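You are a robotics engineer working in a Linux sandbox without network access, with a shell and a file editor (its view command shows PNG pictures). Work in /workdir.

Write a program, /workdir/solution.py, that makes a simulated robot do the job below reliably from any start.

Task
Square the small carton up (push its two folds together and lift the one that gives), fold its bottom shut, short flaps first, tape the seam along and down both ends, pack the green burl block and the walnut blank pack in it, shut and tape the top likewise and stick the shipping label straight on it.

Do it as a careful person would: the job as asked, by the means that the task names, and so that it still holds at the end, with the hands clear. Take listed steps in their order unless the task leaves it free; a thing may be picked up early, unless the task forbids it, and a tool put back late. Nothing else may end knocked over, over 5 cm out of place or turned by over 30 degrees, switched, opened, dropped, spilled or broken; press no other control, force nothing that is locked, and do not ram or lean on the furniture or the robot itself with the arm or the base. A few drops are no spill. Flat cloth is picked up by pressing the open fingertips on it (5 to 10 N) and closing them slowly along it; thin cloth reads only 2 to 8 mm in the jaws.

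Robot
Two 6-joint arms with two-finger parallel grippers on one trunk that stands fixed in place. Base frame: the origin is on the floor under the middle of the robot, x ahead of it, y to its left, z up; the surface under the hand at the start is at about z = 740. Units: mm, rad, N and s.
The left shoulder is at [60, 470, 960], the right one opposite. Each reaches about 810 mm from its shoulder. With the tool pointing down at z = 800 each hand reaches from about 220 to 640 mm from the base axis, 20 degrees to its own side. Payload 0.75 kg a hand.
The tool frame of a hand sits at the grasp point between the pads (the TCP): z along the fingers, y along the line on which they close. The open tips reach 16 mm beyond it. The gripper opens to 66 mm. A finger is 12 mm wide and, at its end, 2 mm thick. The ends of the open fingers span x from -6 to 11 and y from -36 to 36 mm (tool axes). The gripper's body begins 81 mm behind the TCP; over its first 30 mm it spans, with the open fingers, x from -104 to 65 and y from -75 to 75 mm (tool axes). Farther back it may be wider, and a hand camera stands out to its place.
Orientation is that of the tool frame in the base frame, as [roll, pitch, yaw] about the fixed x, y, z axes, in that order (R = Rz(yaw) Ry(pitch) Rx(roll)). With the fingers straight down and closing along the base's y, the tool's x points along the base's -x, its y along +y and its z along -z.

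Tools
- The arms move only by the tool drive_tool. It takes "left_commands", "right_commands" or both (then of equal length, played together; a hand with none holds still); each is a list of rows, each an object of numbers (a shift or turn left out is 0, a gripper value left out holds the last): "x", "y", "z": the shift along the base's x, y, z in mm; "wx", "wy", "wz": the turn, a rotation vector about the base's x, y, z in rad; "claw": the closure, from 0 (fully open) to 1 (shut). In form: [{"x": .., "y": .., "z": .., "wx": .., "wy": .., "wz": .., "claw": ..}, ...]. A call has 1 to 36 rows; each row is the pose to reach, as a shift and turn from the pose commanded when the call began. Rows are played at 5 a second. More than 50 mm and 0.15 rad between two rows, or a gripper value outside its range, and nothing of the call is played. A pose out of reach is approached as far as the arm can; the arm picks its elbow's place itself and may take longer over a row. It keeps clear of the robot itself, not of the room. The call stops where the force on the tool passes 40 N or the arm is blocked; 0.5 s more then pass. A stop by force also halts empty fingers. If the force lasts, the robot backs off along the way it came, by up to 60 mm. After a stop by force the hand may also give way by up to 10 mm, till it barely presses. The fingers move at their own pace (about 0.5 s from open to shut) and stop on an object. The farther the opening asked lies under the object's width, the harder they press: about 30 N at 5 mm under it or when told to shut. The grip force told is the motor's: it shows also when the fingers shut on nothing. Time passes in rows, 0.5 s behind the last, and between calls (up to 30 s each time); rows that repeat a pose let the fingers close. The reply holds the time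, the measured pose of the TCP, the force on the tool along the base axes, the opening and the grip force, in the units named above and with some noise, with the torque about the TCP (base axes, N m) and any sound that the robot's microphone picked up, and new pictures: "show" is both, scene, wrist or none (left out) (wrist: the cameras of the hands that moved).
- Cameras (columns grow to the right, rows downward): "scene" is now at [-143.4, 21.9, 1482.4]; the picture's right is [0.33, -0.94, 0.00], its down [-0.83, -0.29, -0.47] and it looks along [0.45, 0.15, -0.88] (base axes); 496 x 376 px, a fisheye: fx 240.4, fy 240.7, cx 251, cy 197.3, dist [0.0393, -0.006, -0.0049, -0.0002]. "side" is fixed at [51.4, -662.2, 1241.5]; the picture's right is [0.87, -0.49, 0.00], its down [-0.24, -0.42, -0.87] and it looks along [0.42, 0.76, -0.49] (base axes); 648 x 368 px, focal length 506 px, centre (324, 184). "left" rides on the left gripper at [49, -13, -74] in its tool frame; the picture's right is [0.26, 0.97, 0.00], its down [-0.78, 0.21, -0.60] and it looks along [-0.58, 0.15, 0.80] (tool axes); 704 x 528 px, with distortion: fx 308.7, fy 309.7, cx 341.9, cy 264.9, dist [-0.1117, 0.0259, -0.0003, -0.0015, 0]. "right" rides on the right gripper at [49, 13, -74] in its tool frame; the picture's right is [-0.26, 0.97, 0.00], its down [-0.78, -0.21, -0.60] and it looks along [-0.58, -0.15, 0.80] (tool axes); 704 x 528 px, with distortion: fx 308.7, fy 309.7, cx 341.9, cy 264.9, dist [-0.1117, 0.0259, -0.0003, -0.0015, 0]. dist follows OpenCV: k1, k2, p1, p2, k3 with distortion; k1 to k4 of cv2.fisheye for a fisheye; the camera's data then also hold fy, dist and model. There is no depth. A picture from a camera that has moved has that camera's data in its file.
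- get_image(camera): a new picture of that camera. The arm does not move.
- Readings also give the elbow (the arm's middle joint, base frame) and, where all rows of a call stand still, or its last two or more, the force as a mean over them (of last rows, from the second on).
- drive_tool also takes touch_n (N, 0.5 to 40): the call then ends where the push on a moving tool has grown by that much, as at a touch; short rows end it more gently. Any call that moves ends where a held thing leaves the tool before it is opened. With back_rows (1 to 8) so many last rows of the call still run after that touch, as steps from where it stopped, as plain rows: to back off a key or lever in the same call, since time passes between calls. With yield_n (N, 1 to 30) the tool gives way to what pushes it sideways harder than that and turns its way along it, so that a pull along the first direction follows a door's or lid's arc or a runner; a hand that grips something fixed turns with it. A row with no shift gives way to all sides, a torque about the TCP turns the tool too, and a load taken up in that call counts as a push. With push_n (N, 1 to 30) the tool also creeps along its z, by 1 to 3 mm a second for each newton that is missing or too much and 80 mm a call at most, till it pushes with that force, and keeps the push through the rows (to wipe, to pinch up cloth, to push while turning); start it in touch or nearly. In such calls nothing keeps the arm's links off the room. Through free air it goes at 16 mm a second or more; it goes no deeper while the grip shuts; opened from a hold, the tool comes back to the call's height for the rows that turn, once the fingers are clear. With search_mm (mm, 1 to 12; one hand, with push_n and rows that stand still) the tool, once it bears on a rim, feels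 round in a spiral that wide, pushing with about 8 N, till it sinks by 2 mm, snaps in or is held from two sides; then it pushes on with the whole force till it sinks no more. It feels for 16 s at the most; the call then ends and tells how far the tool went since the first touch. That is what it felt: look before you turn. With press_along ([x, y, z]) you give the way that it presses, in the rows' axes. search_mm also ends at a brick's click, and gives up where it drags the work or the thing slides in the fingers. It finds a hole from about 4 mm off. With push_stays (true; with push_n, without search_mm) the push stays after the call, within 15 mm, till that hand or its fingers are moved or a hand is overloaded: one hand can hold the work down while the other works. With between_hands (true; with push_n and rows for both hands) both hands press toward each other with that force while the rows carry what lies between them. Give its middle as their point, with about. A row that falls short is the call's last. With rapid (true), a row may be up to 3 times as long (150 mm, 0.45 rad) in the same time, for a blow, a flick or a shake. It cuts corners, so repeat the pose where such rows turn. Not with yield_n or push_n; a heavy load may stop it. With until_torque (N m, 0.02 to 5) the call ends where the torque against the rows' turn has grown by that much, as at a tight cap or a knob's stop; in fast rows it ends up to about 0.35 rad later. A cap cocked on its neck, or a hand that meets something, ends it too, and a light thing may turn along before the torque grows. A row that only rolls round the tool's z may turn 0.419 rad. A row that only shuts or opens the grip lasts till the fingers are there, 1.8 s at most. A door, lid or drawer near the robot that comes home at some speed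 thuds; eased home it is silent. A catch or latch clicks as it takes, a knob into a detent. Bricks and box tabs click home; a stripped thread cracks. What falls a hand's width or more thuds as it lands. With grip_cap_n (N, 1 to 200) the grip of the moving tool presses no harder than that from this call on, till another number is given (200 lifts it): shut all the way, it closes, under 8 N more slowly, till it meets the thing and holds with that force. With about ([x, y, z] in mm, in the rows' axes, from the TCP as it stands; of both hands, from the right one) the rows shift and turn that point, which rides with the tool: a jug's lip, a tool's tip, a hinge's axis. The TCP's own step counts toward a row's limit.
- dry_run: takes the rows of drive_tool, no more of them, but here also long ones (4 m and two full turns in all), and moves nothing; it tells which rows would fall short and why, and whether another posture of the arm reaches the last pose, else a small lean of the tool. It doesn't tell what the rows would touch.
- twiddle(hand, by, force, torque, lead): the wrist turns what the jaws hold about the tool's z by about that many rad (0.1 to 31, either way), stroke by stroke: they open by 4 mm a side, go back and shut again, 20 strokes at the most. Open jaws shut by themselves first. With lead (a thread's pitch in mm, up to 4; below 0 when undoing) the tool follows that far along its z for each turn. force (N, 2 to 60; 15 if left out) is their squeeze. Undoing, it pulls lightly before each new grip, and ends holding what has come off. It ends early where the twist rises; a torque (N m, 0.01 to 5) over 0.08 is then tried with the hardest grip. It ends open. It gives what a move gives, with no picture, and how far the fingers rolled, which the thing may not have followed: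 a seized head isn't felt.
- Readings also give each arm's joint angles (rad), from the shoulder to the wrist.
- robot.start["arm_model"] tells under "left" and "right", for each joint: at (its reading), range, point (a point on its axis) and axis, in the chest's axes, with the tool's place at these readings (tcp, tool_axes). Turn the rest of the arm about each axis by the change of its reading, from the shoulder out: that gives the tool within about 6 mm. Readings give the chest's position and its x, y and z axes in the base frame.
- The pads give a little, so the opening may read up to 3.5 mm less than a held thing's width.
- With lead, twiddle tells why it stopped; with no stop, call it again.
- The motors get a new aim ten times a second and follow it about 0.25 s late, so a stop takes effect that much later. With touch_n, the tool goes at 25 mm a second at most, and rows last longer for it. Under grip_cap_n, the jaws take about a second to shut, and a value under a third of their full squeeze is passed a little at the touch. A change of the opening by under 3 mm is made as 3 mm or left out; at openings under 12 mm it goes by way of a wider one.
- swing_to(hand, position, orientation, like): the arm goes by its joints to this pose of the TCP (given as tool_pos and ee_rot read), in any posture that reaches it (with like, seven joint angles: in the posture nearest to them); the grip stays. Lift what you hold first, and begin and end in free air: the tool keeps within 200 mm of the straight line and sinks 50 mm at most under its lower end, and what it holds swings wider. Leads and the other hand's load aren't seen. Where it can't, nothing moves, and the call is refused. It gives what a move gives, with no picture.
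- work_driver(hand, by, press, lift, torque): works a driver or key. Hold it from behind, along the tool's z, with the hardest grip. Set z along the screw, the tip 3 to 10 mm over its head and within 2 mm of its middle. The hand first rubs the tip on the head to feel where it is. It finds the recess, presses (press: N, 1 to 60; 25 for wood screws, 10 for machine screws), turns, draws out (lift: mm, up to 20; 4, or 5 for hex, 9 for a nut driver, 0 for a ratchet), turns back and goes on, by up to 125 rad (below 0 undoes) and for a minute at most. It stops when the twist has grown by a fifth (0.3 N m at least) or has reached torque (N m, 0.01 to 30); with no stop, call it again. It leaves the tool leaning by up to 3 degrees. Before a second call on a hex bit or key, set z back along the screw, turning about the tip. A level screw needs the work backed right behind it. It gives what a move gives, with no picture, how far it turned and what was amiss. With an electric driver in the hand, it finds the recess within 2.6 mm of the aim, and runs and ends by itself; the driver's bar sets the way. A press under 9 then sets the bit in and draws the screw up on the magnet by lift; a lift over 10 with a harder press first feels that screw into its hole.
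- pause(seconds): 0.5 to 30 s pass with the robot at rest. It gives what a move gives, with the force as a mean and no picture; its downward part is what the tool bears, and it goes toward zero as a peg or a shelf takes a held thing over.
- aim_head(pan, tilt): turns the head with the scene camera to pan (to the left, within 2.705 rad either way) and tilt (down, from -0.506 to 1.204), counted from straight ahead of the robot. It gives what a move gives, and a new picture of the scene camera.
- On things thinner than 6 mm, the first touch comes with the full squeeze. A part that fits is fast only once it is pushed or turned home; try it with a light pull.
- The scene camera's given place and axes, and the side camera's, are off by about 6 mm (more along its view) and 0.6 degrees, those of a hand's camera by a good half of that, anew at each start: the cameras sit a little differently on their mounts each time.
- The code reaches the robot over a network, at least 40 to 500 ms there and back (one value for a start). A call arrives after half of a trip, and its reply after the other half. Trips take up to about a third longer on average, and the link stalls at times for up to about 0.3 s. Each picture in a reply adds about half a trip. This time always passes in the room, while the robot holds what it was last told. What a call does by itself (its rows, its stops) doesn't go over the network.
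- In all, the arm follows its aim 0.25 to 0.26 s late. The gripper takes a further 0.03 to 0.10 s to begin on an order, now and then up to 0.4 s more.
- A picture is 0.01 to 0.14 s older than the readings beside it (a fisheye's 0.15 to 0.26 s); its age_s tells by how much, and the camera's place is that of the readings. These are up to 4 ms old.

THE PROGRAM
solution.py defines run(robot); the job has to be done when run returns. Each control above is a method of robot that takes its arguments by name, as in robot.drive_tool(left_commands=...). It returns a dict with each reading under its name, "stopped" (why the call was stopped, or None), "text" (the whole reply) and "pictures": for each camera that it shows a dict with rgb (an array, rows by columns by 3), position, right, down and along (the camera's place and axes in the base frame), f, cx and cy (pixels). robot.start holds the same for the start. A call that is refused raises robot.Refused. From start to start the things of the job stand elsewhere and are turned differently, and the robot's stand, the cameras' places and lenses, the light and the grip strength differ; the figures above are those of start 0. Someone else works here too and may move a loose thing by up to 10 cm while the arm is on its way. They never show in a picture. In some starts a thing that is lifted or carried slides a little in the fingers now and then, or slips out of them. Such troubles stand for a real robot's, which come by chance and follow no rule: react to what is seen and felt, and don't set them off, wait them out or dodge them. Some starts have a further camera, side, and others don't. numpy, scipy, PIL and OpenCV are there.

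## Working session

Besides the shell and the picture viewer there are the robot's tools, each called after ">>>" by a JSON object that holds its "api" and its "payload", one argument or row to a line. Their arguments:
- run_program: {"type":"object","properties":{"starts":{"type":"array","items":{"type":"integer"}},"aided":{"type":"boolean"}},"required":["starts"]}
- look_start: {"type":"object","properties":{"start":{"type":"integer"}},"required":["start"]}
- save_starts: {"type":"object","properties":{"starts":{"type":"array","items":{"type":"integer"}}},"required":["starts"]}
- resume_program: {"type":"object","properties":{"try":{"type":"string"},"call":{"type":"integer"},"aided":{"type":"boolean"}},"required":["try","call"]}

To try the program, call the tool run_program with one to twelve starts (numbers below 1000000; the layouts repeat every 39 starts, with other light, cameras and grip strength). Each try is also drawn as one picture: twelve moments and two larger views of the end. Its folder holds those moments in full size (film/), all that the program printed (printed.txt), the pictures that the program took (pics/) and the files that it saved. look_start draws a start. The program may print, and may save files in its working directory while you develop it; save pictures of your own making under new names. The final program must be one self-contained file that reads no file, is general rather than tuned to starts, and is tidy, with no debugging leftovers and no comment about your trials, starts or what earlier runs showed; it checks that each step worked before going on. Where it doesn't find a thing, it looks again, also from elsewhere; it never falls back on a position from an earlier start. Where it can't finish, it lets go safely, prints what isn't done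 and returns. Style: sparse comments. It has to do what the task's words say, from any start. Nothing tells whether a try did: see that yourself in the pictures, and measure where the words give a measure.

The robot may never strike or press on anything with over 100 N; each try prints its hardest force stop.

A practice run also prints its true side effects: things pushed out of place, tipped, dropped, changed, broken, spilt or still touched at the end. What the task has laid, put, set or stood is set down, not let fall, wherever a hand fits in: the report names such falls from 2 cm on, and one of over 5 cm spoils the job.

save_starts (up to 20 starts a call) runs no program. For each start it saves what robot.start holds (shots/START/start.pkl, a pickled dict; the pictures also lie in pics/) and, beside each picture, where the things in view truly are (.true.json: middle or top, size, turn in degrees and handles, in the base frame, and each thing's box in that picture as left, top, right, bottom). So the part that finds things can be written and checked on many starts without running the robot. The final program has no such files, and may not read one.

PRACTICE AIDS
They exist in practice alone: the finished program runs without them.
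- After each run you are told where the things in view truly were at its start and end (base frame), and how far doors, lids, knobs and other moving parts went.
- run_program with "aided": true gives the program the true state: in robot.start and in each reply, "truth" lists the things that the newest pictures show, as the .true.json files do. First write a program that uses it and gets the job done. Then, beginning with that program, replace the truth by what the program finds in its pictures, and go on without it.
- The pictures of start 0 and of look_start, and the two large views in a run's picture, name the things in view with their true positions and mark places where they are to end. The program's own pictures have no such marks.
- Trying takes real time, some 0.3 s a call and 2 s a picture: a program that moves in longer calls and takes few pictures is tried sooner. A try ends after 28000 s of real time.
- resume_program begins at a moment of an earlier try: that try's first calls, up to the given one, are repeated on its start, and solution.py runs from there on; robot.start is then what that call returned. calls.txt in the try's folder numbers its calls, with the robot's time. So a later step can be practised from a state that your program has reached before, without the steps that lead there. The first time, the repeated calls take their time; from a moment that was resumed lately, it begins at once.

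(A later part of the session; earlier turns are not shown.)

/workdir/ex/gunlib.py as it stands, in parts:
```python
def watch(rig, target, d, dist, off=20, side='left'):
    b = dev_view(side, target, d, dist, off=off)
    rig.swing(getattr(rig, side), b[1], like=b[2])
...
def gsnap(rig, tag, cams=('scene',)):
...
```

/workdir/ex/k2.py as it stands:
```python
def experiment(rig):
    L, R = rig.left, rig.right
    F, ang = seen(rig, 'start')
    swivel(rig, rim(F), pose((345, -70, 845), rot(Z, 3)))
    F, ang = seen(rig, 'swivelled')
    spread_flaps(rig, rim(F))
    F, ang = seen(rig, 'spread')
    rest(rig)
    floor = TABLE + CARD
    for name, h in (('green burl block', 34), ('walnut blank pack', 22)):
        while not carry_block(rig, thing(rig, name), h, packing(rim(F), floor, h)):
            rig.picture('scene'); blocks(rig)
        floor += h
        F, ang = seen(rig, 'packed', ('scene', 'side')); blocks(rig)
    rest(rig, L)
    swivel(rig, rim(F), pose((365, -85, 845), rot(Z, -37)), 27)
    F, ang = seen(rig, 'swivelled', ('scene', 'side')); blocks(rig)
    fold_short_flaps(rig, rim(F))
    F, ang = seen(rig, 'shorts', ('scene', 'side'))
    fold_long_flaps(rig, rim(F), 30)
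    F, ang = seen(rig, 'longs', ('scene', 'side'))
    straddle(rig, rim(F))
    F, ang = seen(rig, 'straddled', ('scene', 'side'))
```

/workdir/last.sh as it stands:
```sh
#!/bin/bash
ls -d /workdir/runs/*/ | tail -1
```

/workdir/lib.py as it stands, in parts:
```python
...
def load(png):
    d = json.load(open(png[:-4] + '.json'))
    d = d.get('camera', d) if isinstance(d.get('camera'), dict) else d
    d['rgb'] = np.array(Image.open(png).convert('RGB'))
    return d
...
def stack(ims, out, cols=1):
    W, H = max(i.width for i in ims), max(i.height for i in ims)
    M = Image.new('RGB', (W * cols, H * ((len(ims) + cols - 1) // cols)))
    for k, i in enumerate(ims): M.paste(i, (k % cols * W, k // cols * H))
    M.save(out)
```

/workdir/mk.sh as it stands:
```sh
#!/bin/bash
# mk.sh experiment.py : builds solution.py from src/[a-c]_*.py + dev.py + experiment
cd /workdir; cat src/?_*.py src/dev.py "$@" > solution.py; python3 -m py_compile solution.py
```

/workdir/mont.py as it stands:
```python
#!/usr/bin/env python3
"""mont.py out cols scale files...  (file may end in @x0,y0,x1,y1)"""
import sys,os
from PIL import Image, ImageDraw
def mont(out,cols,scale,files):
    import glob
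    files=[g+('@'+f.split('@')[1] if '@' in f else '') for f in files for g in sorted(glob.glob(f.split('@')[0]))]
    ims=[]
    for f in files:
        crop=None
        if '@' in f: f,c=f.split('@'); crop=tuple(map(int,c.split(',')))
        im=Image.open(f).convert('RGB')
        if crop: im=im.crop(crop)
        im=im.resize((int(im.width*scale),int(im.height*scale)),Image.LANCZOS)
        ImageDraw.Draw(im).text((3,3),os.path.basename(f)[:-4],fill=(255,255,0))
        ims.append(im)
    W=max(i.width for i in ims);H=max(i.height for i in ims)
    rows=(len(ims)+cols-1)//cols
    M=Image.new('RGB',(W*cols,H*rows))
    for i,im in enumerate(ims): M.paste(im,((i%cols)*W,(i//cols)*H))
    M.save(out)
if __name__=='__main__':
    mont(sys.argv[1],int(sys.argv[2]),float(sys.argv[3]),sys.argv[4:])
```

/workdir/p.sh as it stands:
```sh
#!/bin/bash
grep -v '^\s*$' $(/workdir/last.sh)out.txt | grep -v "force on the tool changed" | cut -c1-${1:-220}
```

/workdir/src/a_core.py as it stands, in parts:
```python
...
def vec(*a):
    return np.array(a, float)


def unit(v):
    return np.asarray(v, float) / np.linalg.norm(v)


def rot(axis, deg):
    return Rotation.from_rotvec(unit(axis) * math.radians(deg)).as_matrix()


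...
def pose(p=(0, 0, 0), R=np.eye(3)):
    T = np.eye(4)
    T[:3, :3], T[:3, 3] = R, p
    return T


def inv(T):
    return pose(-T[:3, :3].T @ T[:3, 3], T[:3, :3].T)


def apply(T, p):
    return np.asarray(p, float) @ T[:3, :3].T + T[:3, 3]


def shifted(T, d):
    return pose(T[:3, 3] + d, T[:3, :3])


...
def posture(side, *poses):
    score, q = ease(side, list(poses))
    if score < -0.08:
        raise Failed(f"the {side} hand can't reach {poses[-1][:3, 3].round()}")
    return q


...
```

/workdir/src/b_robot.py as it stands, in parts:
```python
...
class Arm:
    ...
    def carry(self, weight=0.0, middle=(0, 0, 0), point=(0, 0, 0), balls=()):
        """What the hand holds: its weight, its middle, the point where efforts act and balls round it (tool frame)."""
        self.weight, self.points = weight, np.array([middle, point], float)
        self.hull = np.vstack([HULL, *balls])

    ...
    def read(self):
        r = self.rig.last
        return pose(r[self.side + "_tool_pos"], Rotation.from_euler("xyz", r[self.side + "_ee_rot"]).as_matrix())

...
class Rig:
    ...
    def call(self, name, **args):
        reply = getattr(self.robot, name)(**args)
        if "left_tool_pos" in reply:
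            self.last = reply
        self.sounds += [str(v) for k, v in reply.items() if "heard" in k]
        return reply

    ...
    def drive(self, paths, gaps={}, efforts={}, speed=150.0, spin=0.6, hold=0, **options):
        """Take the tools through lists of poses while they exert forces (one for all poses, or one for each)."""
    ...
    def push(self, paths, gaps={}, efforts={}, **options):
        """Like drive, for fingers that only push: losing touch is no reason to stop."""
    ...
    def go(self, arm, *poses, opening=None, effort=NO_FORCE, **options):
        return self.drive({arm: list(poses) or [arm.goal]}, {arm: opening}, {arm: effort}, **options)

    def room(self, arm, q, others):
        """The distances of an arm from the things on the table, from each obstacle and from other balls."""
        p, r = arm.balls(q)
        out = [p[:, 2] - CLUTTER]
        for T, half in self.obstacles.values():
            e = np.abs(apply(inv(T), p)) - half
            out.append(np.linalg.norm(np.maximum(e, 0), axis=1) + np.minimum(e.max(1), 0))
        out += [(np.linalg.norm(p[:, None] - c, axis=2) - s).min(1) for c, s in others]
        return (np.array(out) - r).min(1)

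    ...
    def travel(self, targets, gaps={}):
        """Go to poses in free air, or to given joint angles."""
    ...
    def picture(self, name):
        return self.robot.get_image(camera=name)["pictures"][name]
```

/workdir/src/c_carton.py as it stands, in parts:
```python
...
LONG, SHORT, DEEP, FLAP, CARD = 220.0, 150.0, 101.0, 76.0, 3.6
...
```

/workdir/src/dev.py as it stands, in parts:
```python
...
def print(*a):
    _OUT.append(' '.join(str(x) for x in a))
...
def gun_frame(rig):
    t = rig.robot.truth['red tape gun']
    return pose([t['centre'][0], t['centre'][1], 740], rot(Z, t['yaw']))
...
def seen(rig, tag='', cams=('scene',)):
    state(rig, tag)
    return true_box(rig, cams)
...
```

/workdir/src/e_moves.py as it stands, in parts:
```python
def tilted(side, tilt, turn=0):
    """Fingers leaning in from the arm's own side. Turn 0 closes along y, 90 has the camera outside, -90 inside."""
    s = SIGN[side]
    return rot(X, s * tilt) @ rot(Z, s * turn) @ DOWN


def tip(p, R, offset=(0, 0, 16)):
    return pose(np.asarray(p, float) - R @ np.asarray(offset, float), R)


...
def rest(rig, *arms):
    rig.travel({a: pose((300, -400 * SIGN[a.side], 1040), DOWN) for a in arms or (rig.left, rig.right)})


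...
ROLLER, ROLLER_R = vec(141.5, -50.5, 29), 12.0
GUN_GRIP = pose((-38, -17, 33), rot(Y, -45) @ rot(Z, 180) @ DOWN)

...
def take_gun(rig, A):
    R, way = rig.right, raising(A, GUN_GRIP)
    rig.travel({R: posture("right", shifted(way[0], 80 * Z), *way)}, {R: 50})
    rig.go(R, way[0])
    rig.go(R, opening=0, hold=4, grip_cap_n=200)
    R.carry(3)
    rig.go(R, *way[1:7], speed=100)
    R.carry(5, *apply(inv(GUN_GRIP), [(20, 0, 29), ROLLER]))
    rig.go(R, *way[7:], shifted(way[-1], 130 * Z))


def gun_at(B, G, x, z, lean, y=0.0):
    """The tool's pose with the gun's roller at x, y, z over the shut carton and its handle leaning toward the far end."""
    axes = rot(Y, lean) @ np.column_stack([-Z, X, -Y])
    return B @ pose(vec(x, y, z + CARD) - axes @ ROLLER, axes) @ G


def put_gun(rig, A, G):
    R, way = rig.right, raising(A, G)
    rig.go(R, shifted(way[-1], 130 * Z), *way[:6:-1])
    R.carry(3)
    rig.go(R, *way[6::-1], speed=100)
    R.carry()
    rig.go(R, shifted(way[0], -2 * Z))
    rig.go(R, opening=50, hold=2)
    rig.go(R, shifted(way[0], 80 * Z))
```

>>> {"api": "resume_program", "payload": {
  "try": "061_start32",
  "call": 234,
  "aided": true
}}

```text
start 32: the program ran to its end; ended at 573 s after 91 calls; force stops 0; side effects: ship carton back top is still touched; ship carton front top is still touched; picture: runs/064_start32/film.png
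truly, at the start (base frame, mm): small carton middle [417.0, -20.0, 742.0], turned -84.0 degrees; green burl block middle [390.0, 190.0, 757.0], turned -5.0 degrees; small carton inside top [373.0, -24.0, 818.0], turned -84.0 degrees; walnut blank pack middle [404.0, 340.0, 751.0], turned 96.0 degrees; shipping label middle [584.0, 305.0, 815.0], turned -118.0 degrees; small carton front bottom flap middle [329.0, -29.0, 742.0], turned to 0.0 degrees (shut 90.0, open 0.0); small carton left bottom flap middle [329.0, 6.0, 748.0], turned to 0.0 degrees (shut 90.0, open 0.0); small carton back bottom flap middle [345.0, -178.0, 751.0], turned to 0.0 degrees (shut 90.0, open 0.0); small carton left wall middle [413.0, 15.0, 748.0], turned to 2.0 degrees (shut 90.0, open 0.0); maple pen blank middle [397.0, 465.0, 785.0], turned -90.0 degrees; small carton back wall middle [433.0, -169.0, 751.0], turned to 178.0 degrees (shut 90.0, open 0.0); maple pen blank middle [397.0, 510.0, 785.0], turned -90.0 degrees; label feeder middle [607.0, 292.0, 777.0], turned -118.0 degrees; blue sealing ring middle [331.0, 481.0, 767.0], turned -90.0 degrees; small carton left top flap middle [498.0, 24.0, 748.0], turned to 0.0 degrees (shut 90.0, open 0.0); small carton front top flap middle [505.0, -10.0, 742.0], turned to 0.0 degrees (shut 90.0, open 0.0)
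truly, at the end (base frame, mm): small carton middle [315.0, -139.0, 792.0], turned 144.0 degrees; small carton inside top [360.0, -77.0, 748.0], turned 144.0 degrees; shipping label middle [584.0, 305.0, 815.0], turned -118.0 degrees; small carton right top flap middle [300.0, -34.0, 839.0], turned to 90.0 degrees (shut 90.0, open 0.0); small carton right wall middle [269.0, -11.0, 792.0], turned to 90.0 degrees (shut 90.0, open 0.0); small carton back top flap middle [383.0, -45.0, 843.0], turned to 90.3 degrees (shut 90.0, open 0.0); small carton front top flap middle [338.0, -108.0, 843.0], turned to 90.3 degrees (shut 90.0, open 0.0); small carton back wall middle [405.0, -14.0, 792.0], turned to 90.0 degrees (shut 90.0, open 0.0); small carton back bottom flap middle [383.0, -45.0, 742.0], turned to 90.0 degrees (shut 90.0, open 0.0); small carton left top flap middle [420.0, -119.0, 839.0], turned to 90.0 degrees (shut 90.0, open 0.0); small carton left wall middle [451.0, -142.0, 792.0], turned to 90.0 degrees (shut 90.0, open 0.0); carton leaflet middle [728.0, -23.0, 873.0], turned -90.0 degrees; label feeder middle [607.0, 292.0, 777.0], turned -118.0 degrees
truly, parts that move: small carton front bottom flap turns from 90 (shut) to 0 (open) degrees: 0 at the start, 0 to 90.2 on the way, 90.1 at the end; small carton left bottom flap turns from 90 (shut) to 0 (open) degrees: 0 at the start, 0 to 90 on the way, 89.8 at the end; small carton back bottom flap turns from 90 (shut) to 0 (open) degrees: 0 at the start, 0 to 90.3 on the way, 90 at the end; small carton left wall turns from 90 (shut) to 0 (open) degrees: 2 at the start, 2 to 90 on the way, 90 at the end; small carton back wall turns from 90 (shut) to 0 (open) degrees: 178 at the start, 90 to 178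 on the way, 90 at the end; small carton left top flap turns from 90 (shut) to 0 (open) degrees: 0 at the start, 0 to 146.6 on the way, 90 at the end; small carton front top flap turns from 90 (shut) to 0 (open) degrees: 0 at the start, -68.1 to 90.3 on the way, 90.3 at the end; small carton back top flap turns from 90 (shut) to 0 (open) degrees: 0.5 at the start, -56.1 to 90.3 on the way, 90.3 at the end
```

```bash
cd /workdir && ./p.sh 170; ls $(./last.sh)pics | grep png | tr '\n' ' '
```

```text
[0 t=388] start | L p[362  64 903] e[0 0 0] F[ 2 -2 -1] g50 | R p[ 366 -262  914] e[0 0 0] F[ 2  0 -2] g50
      box [ 364 -102  793] x [100  -2   0] z [  0   0 100] ang 90.0 bot 90 90 90 90 top 1 0 0 0 n12 res 1.8
[5 t=402] gripped | L p[362  65 903] e[-1  0  0] F[ 2 -1 -2] g50 | R p[ 362 -178  892] e[-1  0 -4] F[-1  1  1] g2
      box [365 -97 793] x [100  -4   0] z [  0   0 100] ang 90.0 bot 90 90 90 90 top -0 0 0 0 n12 res 1.8
[9 t=407] swivelled | L p[362  65 903] e[-1  0  0] F[ 2 -1 -2] g50 | R p[ 348 -146  951] e[-1  0 -6] F[ 1  1 -2] g50
      box [346 -66 793] x [100   4   0] z [  0   0 100] ang 90.0 bot 90 90 90 90 top -1 0 0 0 n12 res 2.0
[13 t=420] spread | L p[336  80 869] e[ -5 -10   8] F[-1 -4  7] g45 | R p[ 350 -214  865] e[-2  8  5] F[-2  4  7] g45
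      box [342 -63 793] x [100   3   0] z [  0   0 100] ang 90.0 bot 90 90 90 90 top -68 0 -56 0 n12 res 1.7
[15 t=422] spread | L p[342  72 962] e[ 0  0 -7] F[ 0 -1 -1] g44 | R p[ 351 -206  964] e[ 0 -2 -4] F[ 0  1 -1] g44
      box [344 -61 793] x [100   2   0] z [  0   0 100] ang 90.0 bot 90 90 90 90 top -34 0 -27 0 n12 res 1.9
[21 t=442] gripped | L p[360 192 776] e[0 0 0] F[ 1 -1  1] g0 | R p[ 298 -401 1042] e[-2 -1  2] F[2 2 1] g44
      box [344 -60 793] x [100   2   0] z [  0   0 100] ang 90.0 bot - 90 90 90 top - 0 -27 - n9 res 1.9
       [('green', [445.0, 131.0, 757.0], -5.0, 0), ('walnu', [404.0, 340.0, 751.0], 96.0, 0)]
[28 t=458] gripped | L p[475 128 774] e[ 0  0 -2] F[0 0 3] g45 | R p[ 298 -401 1042] e[-2 -1  2] F[2 0 1] g44
      box [344 -61 793] x [100   2  -1] z [  1   0 100] ang 90.0 bot 90 90 90 90 top -34 0 -27 - n10 res 1.7
[31 t=464] above | L p[342  32 970] e[ 0  2 -1] F[ 0 -1 -1] g45 | R p[ 298 -402 1042] e[-2 -2  2] F[1 2 0] g44
      box [344 -61 793] x [100   2   0] z [  0   0 100] ang 90.0 bot 90 90 90 90 top -34 0 -27 0 n12 res 1.9
[34 t=470] down | L p[343 -90 776] e[-2  1 -1] F[-1  1  1] g45 | R p[ 298 -402 1042] e[-2 -2  2] F[2 1 0] g44
      box [344 -61 793] x [100   2   0] z [  0   0 100] ang 90.0 bot 90 90 90 90 top -34 0 -27 0 n12 res 1.9
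[38 t=475] packed | L p[342  29 962] e[ 0  0 -9] F[ 2 -2 -1] g62 | R p[ 298 -402 1042] e[-2 -2  2] F[2 1 0] g44
      box [344 -61 793] x [100   2   0] z [  0   0 100] ang 90.0 bot 90 90 90 90 top -34 0 -27 0 n12 res 1.9
       [('green', [344.0, -57.0, 761.0], -88.0, 0), ('walnu', [404.0, 340.0, 751.0], 96.0, 0)]
[43 t=483] gripped | L p[408 311 765] e[1 1 1] F[-1  0  2] g44 | R p[ 298 -402 1042] e[-2 -2  2] F[2 1 1] g44
      box [344 -61 793] x [100   3   1] z [ -1   0 100] ang 90.0 bot - - - - top -34 - - - n3 res 1.1
[46 t=489] above | L p[340  28 959] e[-2 -1  1] F[ 1 -1  0] g44 | R p[ 298 -402 1042] e[-2 -2  2] F[2 0 1] g44
      box [344 -61 793] x [100   2   0] z [  0   0 100] ang 90.0 bot 90 90 90 90 top -34 0 -27 0 n12 res 1.9
[49 t=494] down | L p[344 -91 802] e[ 0 -1  2] F[-2  4  6] g44 | R p[ 298 -402 1042] e[-2 -2  2] F[2 2 0] g44
      box [344 -61 793] x [100   2   0] z [  0   0 100] ang 90.0 bot 90 90 90 90 top -34 0 -27 0 n12 res 1.9
[53 t=499] packed | L p[341  29 950] e[ 0 -1 -8] F[ 2 -3 -1] g62 | R p[ 298 -402 1042] e[-2 -2  2] F[1 1 0] g44
      box [344 -61 793] x [100   2   0] z [  0   0 100] ang 90.0 bot 90 90 90 90 top -34 0 -27 0 n12 res 1.9
       [('green', [344.0, -58.0, 761.0], -88.0, 0), ('walnu', [345.0, -60.0, 789.0], 92.0, 0)]
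[59 t=513] gripped | L p[ 300  400 1042] e[0 0 2] F[ 1 -1  0] g62 | R p[ 346 -162  888] e[ 0 -1 -2] F[1 0 2] g3
      box [344 -59 793] x [100   2   0] z [  0   0 100] ang 90.0 bot 90 90 90 90 top -27 0 -27 0 n12 res 1.8
[63 t=519] swivelled | L p[ 300  400 1042] e[0 0 2] F[ 1 -1  1] g62 | R p[ 286 -188  944] e[-2 -1  0] F[1 1 0] g50
      box [357 -80 793] x [ 82 -58   0] z [  0   0 100] ang 90.0 bot 90 90 90 90 top -29 0 -27 0 n12 res 1.7
       [('green', [359.0, -77.0, 761.0], -125.0, 0), ('walnu', [358.0, -80.0, 789.0], 55.0, 0)]
[67 t=530] short50 | L p[301 -49 898] e[-3  1 -1] F[-3  5  3] g36 | R p[ 424 -122  899] e[ 14 -12  -1] F[ 5 -3  3] g36
      box [357 -80 793] x [ 81 -58   0] z [  0   0 100] ang 90.0 bot 90 90 90 90 top -29 37 -27 47 n12 res 2.0
[70 t=545] short140 | L p[300 -46 818] e[ 7 -4  5] F[ 10 -10  10] g33 | R p[ 419 -113  818] e[-2  5  5] F[-10   3  13] g34
      box [358 -78 793] x [ 82 -57   0] z [  0   0 100] ang 90.0 bot 90 90 90 90 top -29 147 -27 145 n12 res 2.5
[73 t=548] shorts | L p[256 -17 947] e[ 0 -2 -7] F[ 1 -3  0] g36 | R p[ 460 -146  952] e[ 1 -2 -3] F[-3 -2  0] g36
      box [357 -78 793] x [ 82 -57   0] z [  0   0 100] ang 90.0 bot - 90 90 90 top -29 89 -27 88 n10 res 2.4
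[77 t=557] long50 | L p[390 -41 900] e[13  8 -1] F[4 2 6] g30 | R p[ 342 -109  902] e[1 0 1] F[-2 -5  4] g30
      box [361 -76 792] x [ 81 -58   0] z [ -1   0 100] ang 90.0 bot - 90 90 - top 47 89 36 88 n9 res 2.0
[80 t=560] long90 | L p[378 -49 861] e[ 1  0 -6] F[ 0  0 10] g29 | R p[ 344 -107  869] e[3 2 2] F[ 3  3 11] g28
      box [361 -76 792] x [ 81 -58   0] z [ -1   0 100] ang 90.0 bot - 90 90 - top 90 90 90 90 n9 res 2.1
[82 t=560] longs | L p[378 -49 861] e[ 1  0 -6] F[ 0  0 10] g29 | R p[ 344 -107  869] e[3 2 2] F[ 3  3 11] g28
      box [360 -76 792] x [ 81 -58   0] z [  0  -1 100] ang 90.0 bot - - 90 - top 90 90 90 90 n8 res 2.4
[89 t=572] straddled | L p[303 -31 862] e[ 2 -1  2] F[ 0  3 23] g66 | R p[ 308 -157  926] e[ 2  1 -1] F[ 1  2 -1] g30
      box [360 -76 792] x [ 81 -58   0] z [  0  -1 100] ang 90.0 bot - - 90 - top 90 90 90 90 n8 res 2.4
286_scene.png 291_scene.png 295_scene.png 299_scene.png 301_scene.png 307_scene.png 310_scene.png 314_scene.png 317_scene.png 320_scene.png 321_side.png 324_scene.png 325_side.png 329_scene.png 332_scene.png 335_scene.png 336_side.png 339_scene.png 340_side.png 345_scene.png 349_scene.png 350_side.png 353_scene.png 356_scene.png 357_side.png 359_scene.png 360_side.png 363_scene.png 366_scene.png 367_side.png 368_scene.png 369_side.png 375_scene.png 376_side.png 
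```

```bash
cd /workdir
python3 - <<'EOF'
s=open('src/b_robot.py').read()
s=s.replace('''    def room(self''','''    def seat(self, arm, effort):
        """Press with this force wherever the surface turns out to be; returns the shift from where it was expected."""
        way, total = unit(effort), np.zeros(3)
        for _ in range(4):
            self.push({arm: [arm.goal]}, efforts={arm: effort})
            slack = (apply(arm.read, arm.points[1]) - apply(arm.goal, arm.points[1])) @ way
            print('     slack %.1f F %s' % (slack, arm.force))
            if abs(slack) < 1.5:
                break
            arm.goal, total = shifted(arm.goal, slack * way), total + slack * way
        return total

    def room(self''')
open('src/b_robot.py','w').write(s)
s=open('src/e_moves.py').read()
s=s.replace('''    R.carry(5, *apply(inv(GUN_GRIP), [(20, 0, 29), ROLLER]))
''','''    R.carry(5, *apply(inv(GUN_GRIP), [(20, 0, 29), ROLLER]), [(*apply(inv(GUN_GRIP), b[:3]), b[3]) for b in GUN_BALLS])
''')
s=s.replace('''GUN_GRIP =''','''GUN_BALLS = ((39, 8, 29, 60), (125, -38, 29, 40), (-130, -17, 29, 25))
GUN_GRIP =''')
s+='''

def tape_seam(rig, B, G):
    L, R = rig.left, rig.right
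    ex, ey = B[:3, 0], B[:3, 1]
    off = np.zeros(3)

    def at(x, z, lean):
        return shifted(gun_at(B, G, x, z, lean), off)

    def rips():
        count = sum("rip" in s for s in rig.sounds)
        rig.sounds.clear()
        return count

    rig.travel({R: posture("right", at(150, 40, 10), at(130, -55, 12), at(0, 12, 10), at(-130, 8, -60), at(-126, -55, -60))})
    B, G = gsnap(rig, 'above', ('scene', 'side'))
    rig.go(R, at(145, -10, 12), at(140, -55, 12), speed=100)
    rig.go(R, at(126, -55, 12), speed=30)
    off += rig.seat(R, -9 * ex)
    gsnap(rig, 'pressed')
    rips()
    rig.go(R, at(126, -10, 12), at(125, 22, 10), effort=-9 * ex, speed=30)
    gsnap(rig, 'over, rips %d' % rips(), ('scene', 'left'))
    rig.drive({R: [at(108, 20, 10), at(100, 12, 10)]}, efforts={R: [-2 * ex, -3 * Z - 2 * ex]}, speed=30)
    off += rig.seat(R, -7 * Z)
    gsnap(rig, 'on top')
    rig.go(R, at(10, 12, 10), effort=-7 * Z - 2 * ex, speed=50)
    gsnap(rig, 'half, rips %d' % rips(), ('scene', 'left', 'side'))
    side = tip(apply(B, (0, 58, CARD)), tilted("left", 42, -90))
    rig.go(L, L.goal, shifted(L.goal, 25 * Z + 10 * Y - 15 * ex))
    rig.go(L, shifted(side, 40 * Z + 25 * Y - 50 * ex), opening=40)
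    rig.go(L, shifted(side, 10 * Z), side, speed=60)
    rig.seat(L, -18 * Z)
    gsnap(rig, 'left aside', ('scene', 'side'))
    rig.go(R, at(-95, 12, 5), effort=-7 * Z - 2 * ex, speed=50)
    gsnap(rig, 'near end, rips %d' % rips(), ('scene',))
    rig.drive({R: [at(-108, 12, -25), at(-122, 10, -50), at(-136, 4, -60), at(-128, -10, -60)]}, efforts={R: [-7 * Z - 2 * ex, -4 * Z - 2 * ex, -2 * Z, 2 * ex]}, speed=30)
    gsnap(rig, 'corner', ('scene', 'side'))
    off += rig.seat(R, 10 * ex)
    gsnap(rig, 'seated', ('scene',))
    rig.go(R, at(-128, -58, -60), effort=10 * ex, speed=25)
    gsnap(rig, 'near wall, rips %d' % rips(), ('scene', 'side'))
    rig.go(R, at(-129, -58, -42), at(-137, -58, -26), effort=8 * ex, speed=30, spin=0.4)
    gsnap(rig, 'tilted')
    rig.go(R, at(-170, -45, -20), speed=40)
    rig.go(R, at(-180, 45, -20), gun_at(B, G, -150, 70, 0, -120))
    gsnap(rig, 'away', ('scene', 'side'))
    rig.go(L, L.goal, shifted(L.goal, 40 * Z), shifted(L.goal, 80 * ey + 80 * Z))
'''
s=s.replace('''    rig.go(R, shifted(way[-1], 130 * Z), *way[:6:-1])
''','''    rig.travel({R: shifted(way[-1], 110 * Z)})
    rig.go(R, *way[:6:-1])
''')
open('src/e_moves.py','w').write(s)
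EOF
cat > ex/k3.py <<'EOF'
def experiment(rig):
    L, R = rig.left, rig.right
    L.goal, L.effort = L.read, -20 * Z
    F, ang = seen(rig, 'start')
    rest(rig, R)
    rig.picture('scene')
    A = gun_frame(rig)
    take_gun(rig, A)
    B, G = gsnap(rig, 'taken', ('scene', 'side'))
    tape_seam(rig, B, GUN_GRIP)
    B, G = gsnap(rig, 'taped', ('scene', 'side'))
    put_gun(rig, pose((450, -540, 740), rot(Z, -125)), GUN_GRIP)
    rest(rig)
    F, ang = seen(rig, 'end', ('scene', 'side'))
EOF
./mk.sh ex/gunlib.py ex/k3.py; tail -2 runs/064_start32/calls.txt
```

```text
324 572.7 s get_image
325 573.1 s get_image
```

>>> {"api": "resume_program", "payload": {
  "try": "064_start32",
  "call": 325,
  "aided": true
}}

```text
start 32: the program ran to its end; ended at 696 s after 74 calls; force stops 1, the hardest at 41 N; side effects: none; picture: runs/065_start32/film.png
truly, at the start (base frame, mm): small carton middle [417.0, -20.0, 742.0], turned -84.0 degrees; green burl block middle [390.0, 190.0, 757.0], turned -5.0 degrees; small carton inside top [373.0, -24.0, 818.0], turned -84.0 degrees; walnut blank pack middle [404.0, 340.0, 751.0], turned 96.0 degrees; shipping label middle [584.0, 305.0, 815.0], turned -118.0 degrees; small carton front bottom flap middle [329.0, -29.0, 742.0], turned to 0.0 degrees (shut 90.0, open 0.0); small carton left bottom flap middle [329.0, 6.0, 748.0], turned to 0.0 degrees (shut 90.0, open 0.0); small carton back bottom flap middle [345.0, -178.0, 751.0], turned to 0.0 degrees (shut 90.0, open 0.0); small carton left wall middle [413.0, 15.0, 748.0], turned to 2.0 degrees (shut 90.0, open 0.0); maple pen blank middle [397.0, 465.0, 785.0], turned -90.0 degrees; small carton back wall middle [433.0, -169.0,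 751.0], turned to 178.0 degrees (shut 90.0, open 0.0); maple pen blank middle [397.0, 510.0, 785.0], turned -90.0 degrees; label feeder middle [607.0, 292.0, 777.0], turned -118.0 degrees; blue sealing ring middle [331.0, 481.0, 767.0], turned -90.0 degrees; small carton left top flap middle [498.0, 24.0, 748.0], turned to 0.0 degrees (shut 90.0, open 0.0); small carton front top flap middle [505.0, -10.0, 742.0], turned to 0.0 degrees (shut 90.0, open 0.0)
truly, at the end (base frame, mm): small carton middle [250.0, -74.0, 792.0], turned 98.0 degrees; green burl block middle [316.0, -51.0, 761.0], turned -171.0 degrees; small carton inside top [326.0, -63.0, 748.0], turned 98.0 degrees; walnut blank pack middle [409.0, 333.0, 751.0], turned 95.0 degrees; shipping label middle [584.0, 305.0, 815.0], turned -118.0 degrees; maple pen blank middle [397.0, 465.0, 785.0], turned -90.0 degrees; maple pen blank middle [397.0, 510.0, 785.0], turned -90.0 degrees; blue sealing ring middle [331.0, 537.0, 767.0], turned -90.0 degrees; small carton left top flap middle [338.0, -143.0, 862.0], turned to 54.0 degrees (shut 90.0, open 0.0); maple pen blank middle [397.0, 555.0, 785.0], turned -90.0 degrees; wide steel washer middle [331.0, 593.0, 767.0], turned -90.0 degrees; small carton left wall middle [343.0, -173.0, 792.0], turned to 90.0 degrees (shut 90.0, open 0.0); red tape gun middle [442.0, -549.0, 769.0], turned -126.0 degrees; push-in hose tail middle [397.0, 598.0, 769.0], turned -90.0 degrees; fittings board middle [365.0, 590.0, 755.0], turned -90.0 degrees; small carton front top flap middle [235.0, -76.0, 878.0], turned to -24.1 degrees (shut 90.0, open 0.0)
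truly, parts that move: small carton front bottom flap turns from 90 (shut) to 0 (open) degrees: 0 at the start, 0 to 90.2 on the way, 90 at the end; small carton left bottom flap turns from 90 (shut) to 0 (open) degrees: 0 at the start, 0 to 90 on the way, 89.7 at the end; small carton back bottom flap turns from 90 (shut) to 0 (open) degrees: 0 at the start, 0 to 90.3 on the way, 90 at the end; small carton left wall turns from 90 (shut) to 0 (open) degrees: 2 at the start, 2 to 90 on the way, 90 at the end; small carton back wall turns from 90 (shut) to 0 (open) degrees: 178 at the start, 90 to 178 on the way, 90 at the end; small carton left top flap turns from 90 (shut) to 0 (open) degrees: 0 at the start, 0 to 146.9 on the way, 54 at the end; small carton front top flap turns from 90 (shut) to 0 (open) degrees: 0 at the start, -68.1 to 90.3 on the way, -24.1 at the end; small carton back top flap turns from 90 (shut) to 0 (open) degrees: 0.5 at the start, -56.1 to 31.1 on the way, 3.4 at the end
```

```bash
cd /workdir && ./p.sh 170; ls $(./last.sh)pics | grep png | tr '\n' ' '
```

```text
[0 t=573] start | L p[323 -33 924] e[0 0 0] F[ 2 -4 20] g66 | R p[ 319 -152  945] e[0 0 0] F[ 2  2 -2] g30
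      box [361 -91 792] x [ 80 -60   1] z [ -1   0 100] ang 90.0 bot - 90 90 - top 53 89 4 90 n9 res 1.9
[11] taken: box [361 -91] -36.9 | roller [ 328 -408   80] lean -0 roll -3 | grip [-41 -18  24] phi 43 pry -0 g21.8 | e[ 0 -1 -2] F[ 0  2 -5] M[-4  6  1]
[14] above: box [361 -91] -36.8 | roller [152  -5  35] lean 9 roll 0 | grip [-42 -16  28] phi 45 pry -1 g21.8 | e[1 0 0] F[-2 -2 -5] M[-2  5  5]
  [17] heard: rip
     slack 15.9 F [ 6.9 -2.2 -4.8]
     slack 7.6 F [ 9.4 -2.7 -4.3]
     slack 0.9 F [ 9.3 -4.  -4.3]
[20] pressed: box [359 -92] -37.8 | roller [124   0 -70] lean 6 roll -1 | grip [-45 -16  27] phi 44 pry -8 g23.8 | e[ 2  1 -5] F[10  3 -4] M[   9 -136    4]
  [21] heard: rip
[23] over, rips 1: box [351 -93] -40.8 | roller [53 15 18] lean 16 roll -2 | grip [-45 -16  26] phi 47 pry 1 g21.8 | e[-35   6  -8] F[ 0  0 -6] M[ 5  0 -2]
     slack 11.7 F [ 1.3  0.9 -3.4]
     slack 5.0 F [ 1.1  0.3 -0.8]
     slack 1.8 F [-0.1  0.9 -0.9]
     slack 1.6 F [ 0.4  1.5 -0.2]
[29] on top: box [351 -93] -40.9 | roller [ 74  11 -11] lean 11 roll -0 | grip [-46 -16  26] phi 46 pry 1 g21.8 | e[-5 -1  1] F[-1  1  0] M[-8 33  2]
  [30] heard: snap
[33] half, rips 0: box [351 -93] -40.8 | roller [-17   0 -26] lean 11 roll -1 | grip [-45 -15  26] phi 47 pry 0 g21.8 | e[ -5  -3 -16] F[ 2  4 -5] M[1 6 4]
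     slack -38.2 F [-9.5  7.5 35. ]
     slack 1.0 F [ 1.8 -7.3 19.3]
[40] left aside: box [ 379 -103] -54.3 | roller [-29 -16 -32] lean 7 roll -2 | grip [-45 -14  26] phi 48 pry -3 g22.1 | e[  0  -4 -17] F[ 0  1 -4] M[ -8 -15 -38]
  [41] STOPPED stopped in row 7 (left hand): the held thing left the tool; the commanded pose is now the measu
[42] near end, rips 0: box [326 -74] -72.5 | roller [-17 -31 -31] lean 1 roll -8 | grip [-45 -12  29] phi 43 pry -2 g22.0 | e[0 0 0] F[ 1  1 -4] M[ 5 -1 -3]
[46] corner: box [283 -47] 87.2 | roller [ 28  48 -31] lean 50 roll -41 | grip [-38 -10  27] phi 40 pry -0 g21.8 | e[ -2 -13   0] F[ 2 -1  2] M[-11  20   4]
     slack 42.4 F [ 1.9  0.5 -0.1]
     slack 34.9 F [-1.7  5.  -1.6]
     slack 23.5 F [-4.6  6.   2.7]
     slack 22.2 F [-4.3  2.4  3.8]
[51] seated: box [317 -56] -83.0 | roller [ 28  -2 -34] lean -55 roll 33 | grip [-40 -10  27] phi 40 pry 1 g21.8 | e[-7 -2 -3] F[-3 -4  4] M[-46  21   0]
[54] near wall, rips 0: box [342 -53] -81.0 | roller [ 28   7 -58] lean -56 roll 37 | grip [-40  -9  27] phi 43 pry 0 g21.8 | e[ 2 16 17] F[-6 -2 14] M[ -3 -51  20]
[56] tilted: box [339 -66] -75.5 | roller [ 26  15 -67] lean -29 roll 20 | grip [-41  -6  28] phi 44 pry -4 g23.0 | e[11 15  7] F[-4  0  4] M[ 26 -26  -2]
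[60] away: box [326 -63] -81.6 | roller [ -15 -150   61] lean 7 roll 5 | grip [-47  -7  26] phi 55 pry 1 g21.8 | e[ 2  1 -5] F[-3  0 -4] M[-2  4  1]
[63] taped: box [326 -63] -81.6 | roller [ -15 -150   61] lean 7 roll 5 | grip [-47  -8  27] phi 55 pry 1 g21.8 | e[ 2  1 -5] F[-3  2 -4] M[-7  9  1]
[72 t=695] end | L p[ 301  401 1041] e[1 1 1] F[1 0 1] g40 | R p[ 301 -400 1042] e[1 0 2] F[2 0 1] g50
      box [326 -63 792] x [ 15 -99  -1] z [  0  -1 100] ang 90.0 bot - - - - top -24 54 - - n4 res 0.9
384_side.png 385_scene.png 388_scene.png 394_scene.png 395_side.png 397_scene.png 398_side.png 404_scene.png 406_scene.png 407_left.png 413_scene.png 415_scene.png 416_left.png 417_side.png 423_scene.png 424_side.png 426_scene.png 429_scene.png 430_side.png 435_scene.png 437_scene.png 438_side.png 440_scene.png 443_scene.png 444_side.png 446_scene.png 447_side.png 457_scene.png 458_side.png 
```

```bash
cd /workdir; diff <(head -325 runs/064_start32/calls.txt) <(head -325 runs/065_start32/calls.txt) | head -20; ls runs/065_start32 runs/065_start32/film; head -c 600 runs/065_start32/printed.txt; python3 mont.py v/a.png 2 1 "runs/065_start32/pics/384_side.png" "runs/064_start32/pics/376_side.png"
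```

```text
288c288
< 288 499.4 s get_image
---
> 288 499.5 s get_image
291c291
< 291 507.6 s drive_tool
---
> 291 507.7 s drive_tool
299c299
< 299 519.2 s get_image
---
> 299 519.3 s get_image
301,305c301,305
< 301 529.5 s drive_tool
< 302 529.7 s get_image
< 303 532.4 s drive_tool
< 304 545.1 s pause
< 305 545.4 s get_image
---
> 301 529.4 s drive_tool
runs/065_start32:
calls.txt
film
film.png
log.pkl
out.txt
pics
printed.txt
solution.py

runs/065_start32/film:
00_385s.png
01_432s.png
02_505s.png
03_560s.png
04_578s.png
05_598s.png
06_616s.png
07_633s.png
08_649s.png
09_657s.png
10_670s.png
11_696s.png
```

View /workdir/v/a.png

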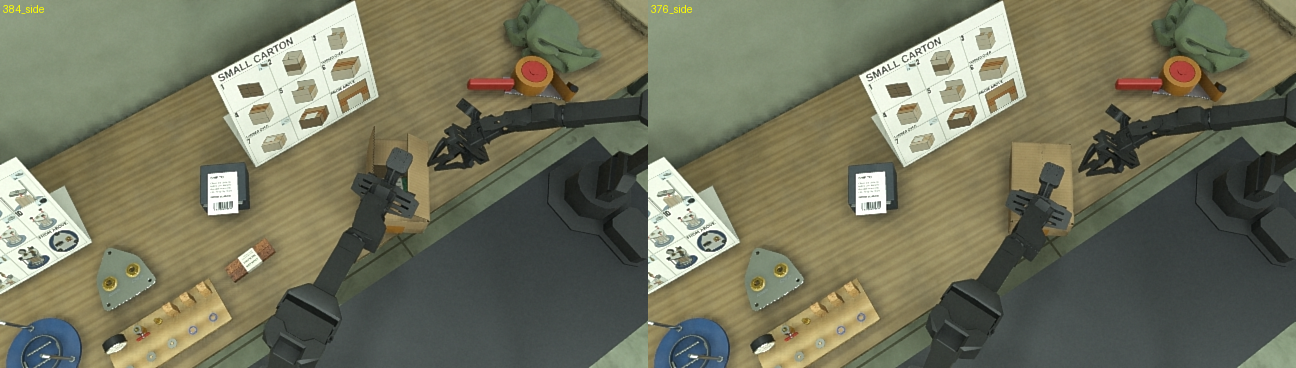

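```bash
cd /workdir
python3 - <<'EOF'
import json,glob
for s in (1,32):
    for f in glob.glob(f'/workdir/shots/{s}/pics/*scene.true.json'):
        d=json.load(open(f))
        print([k for k in d if k!='things'],[t for t in d['things'] if 'label' in t['name'] or 'goal' in t['name']])
EOF
cat > ex/l1.py <<'EOF'
def experiment(rig):
    L, R = rig.left, rig.right
    rest(rig)
    rig.call('aim_head', pan=0.0, tilt=0.85)
    T = rig.robot.truth
    print(T['shipping label'], T.get('label feeder'), T.get('carton leaflet'))
    c = np.array(T['shipping label']['centre'], float)
    watch(rig, c, vec(-1, 0.2, 0.5), 190); rig.picture('left')
    watch(rig, c - 40 * X, vec(-1, 0.6, 0.02), 190); rig.picture('left')
    watch(rig, c - 40 * X, vec(-0.3, 1, 0.15), 170); rig.picture('left')
    rest(rig, L)
    c = np.array(T['carton leaflet']['centre'], float)
    watch(rig, c + vec(-50, -90, -50), vec(-1, -0.2, 0.8), 200, side='right'); rig.picture('right')
EOF
./mk.sh ex/gunlib.py ex/l1.py
```

```text
['time_s'] [{'name': 'shipping label', 'centre': [505.0, 140.0, 815.0], 'size': [76.0, 114.0, 0.0], 'yaw': -90.0, 'tilt': 0, 'foot_top_z': [814.0, 816.0], 'box': [116, 178, 139, 208]}, {'name': 'label feeder', 'centre': [531.0, 140.0, 777.0], 'size': [120.0, 118.0, 75.0], 'yaw': -90.0, 'tilt': 0, 'foot_top_z': [740.0, 815.0], 'box': [111, 172, 149, 214]}]
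['time_s'] [{'name': 'shipping label', 'centre': [584.0, 305.0, 815.0], 'size': [76.0, 114.0, 0.0], 'yaw': -118.0, 'tilt': 0, 'foot_top_z': [814.0, 816.0], 'box': [171, 234, 202, 257]}, {'name': 'label feeder', 'centre': [607.0, 292.0, 777.0], 'size': [120.0, 118.0, 75.0], 'yaw': -118.0, 'tilt': 0, 'foot_top_z': [740.0, 815.0], 'box': [172, 229, 212, 266]}]
```

>>> {"api": "run_program", "payload": {
  "starts": [8],
  "aided": true
}}

```text
start 8: the program ran to its end; ended at 25 s after 11 calls; force stops 0; side effects: none; picture: runs/066_start8/film.png
truly, at the start (base frame, mm): small carton middle [445.0, -85.0, 742.0], turned -90.0 degrees; green burl block middle [348.0, 107.0, 757.0], turned 173.0 degrees; small carton inside top [400.0, -85.0, 818.0], turned -90.0 degrees; walnut blank pack middle [347.0, 234.0, 751.0], turned -1.0 degrees; shipping label middle [555.0, 190.0, 815.0], turned -90.0 degrees; maple pen blank middle [397.0, 365.0, 785.0], turned -90.0 degrees; small carton left bottom flap middle [360.0, -50.0, 748.0], turned to 0.0 degrees (shut 90.0, open 0.0); small carton front bottom flap middle [356.0, -85.0, 742.0], turned to 0.0 degrees (shut 90.0, open 0.0); blue sealing ring middle [331.0, 381.0, 767.0], turned -90.0 degrees; maple pen blank middle [397.0, 410.0, 785.0], turned -90.0 degrees; small carton back bottom flap middle [356.0, -235.0, 751.0], turned to 0.0 degrees (shut 90.0, open 0.0); label feeder middle [581.0, 190.0, 777.0], turned -90.0 degrees; small carton left wall middle [445.0, -50.0, 748.0], turned to 2.0 degrees (shut 90.0, open 0.0); blue sealing ring middle [331.0, 437.0, 767.0], turned -90.0 degrees; maple pen blank middle [397.0, 455.0, 785.0], turned -90.0 degrees; small carton back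 wall middle [445.0, -235.0, 751.0], turned to 178.0 degrees (shut 90.0, open 0.0)
truly, at the end (base frame, mm): small carton middle [445.0, -85.0, 742.0], turned -90.0 degrees; green burl block middle [348.0, 107.0, 757.0], turned 173.0 degrees; small carton inside top [400.0, -85.0, 818.0], turned -90.0 degrees; walnut blank pack middle [346.0, 233.0, 751.0], turned -1.0 degrees; shipping label middle [555.0, 190.0, 815.0], turned -90.0 degrees; maple pen blank middle [397.0, 410.0, 785.0], turned -90.0 degrees; maple pen blank middle [397.0, 365.0, 785.0], turned -90.0 degrees; maple pen blank middle [397.0, 455.0, 785.0], turned -90.0 degrees; wide steel washer middle [331.0, 493.0, 767.0], turned -90.0 degrees; push-in hose tail middle [397.0, 498.0, 769.0], turned -90.0 degrees; fittings board middle [365.0, 490.0, 755.0], turned -90.0 degrees; wide steel washer middle [331.0, 549.0, 767.0], turned -90.0 degrees; inlet valve middle [392.0, 542.0, 774.0], turned -90.0 degrees; small carton right bottom flap middle [360.0, -270.0, 744.0], turned to -0.0 degrees (shut 90.0, open 0.0); black dial gauge middle [397.0, 600.0, 787.0], turned -90.0 degrees; small carton back bottom flap middle [356.0, -235.0, 751.0], turned to 0.0 degrees (shut 90.0, open 0.0)
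truly, parts that move: small carton left bottom flap turns from 90 (shut) to 0 (open) degrees: 0 at the start, 0 to 0 on the way, 0 at the end; small carton front bottom flap turns from 90 (shut) to 0 (open) degrees: 0 at the start, 0 to 0 on the way, 0 at the end; small carton back bottom flap turns from 90 (shut) to 0 (open) degrees: 0 at the start, 0 to 0 on the way, 0 at the end; small carton left wall turns from 90 (shut) to 0 (open) degrees: 2 at the start, 2 to 2 on the way, 2 at the end; small carton back wall turns from 90 (shut) to 0 (open) degrees: 178 at the start, 178 to 178 on the way, 178 at the end; small carton left top flap turns from 90 (shut) to 0 (open) degrees: 0 at the start, 0 to 0 on the way, 0 at the end; small carton front top flap turns from 90 (shut) to 0 (open) degrees: 0 at the start, 0 to 0 on the way, 0 at the end; small carton right bottom flap turns from 90 (shut) to 0 (open) degrees: -0 at the start, -0 to -0 on the way, -0 at the end
```

```bash
cd /workdir && ./p.sh 600; d=$(./last.sh); ls ${d}pics | grep png | tr '\n' ' '; python3 mont.py v/a.png 2 1 $(ls ${d}pics/*left.png ${d}pics/*right.png | grep -v 000_)
```

```text
{'name': 'shipping label', 'centre': [555.0, 190.0, 815.0], 'size': [76.0, 114.0, 0.0], 'yaw': -90.0, 'tilt': 0, 'foot_top_z': [814.0, 816.0]} {'name': 'label feeder', 'centre': [581.0, 190.0, 777.0], 'size': [120.0, 118.0, 75.0], 'yaw': -90.0, 'tilt': 0, 'foot_top_z': [740.0, 815.0]} None
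Traceback (most recent call last):
  File "solution.py", line 928, in run
    experiment(rig)
    ~~~~~~~~~~^^^^^
  File "solution.py", line 1046, in experiment
    c = np.array(T['carton leaflet']['centre'], float)
                 ~^^^^^^^^^^^^^^^^^^
KeyError: 'carton leaflet'
000_left.png 000_right.png 000_scene.png 000_side.png 005_scene.png 007_left.png 010_left.png 012_left.png 
```

View /workdir/v/a.png

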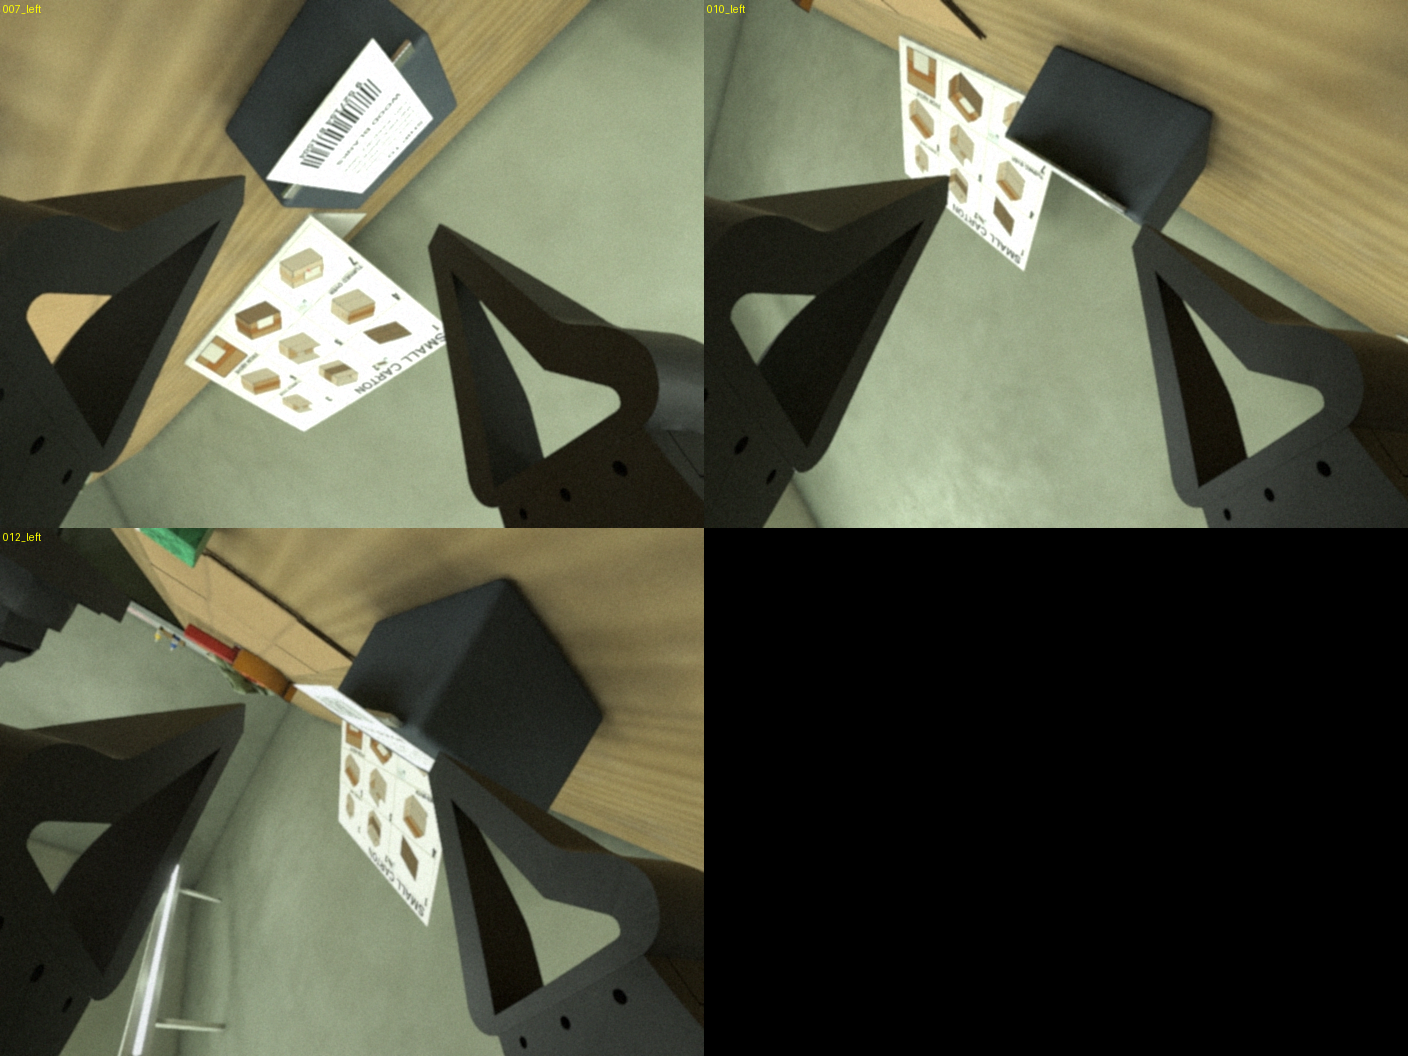

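```bash
cd /workdir && python3 - <<'EOF'
from lib import *
im=Image.open('runs/066_start8/pics/007_left.png').crop((180,270,310,400)).rotate(180).resize((650,650),Image.BICUBIC)
im2=Image.open('runs/066_start8/pics/010_left.png').crop((185,25,315,155)).rotate(180).resize((650,650),Image.BICUBIC)
stack([im,im2],'v/a.png',2)
EOF
```

```text
(no output)
```

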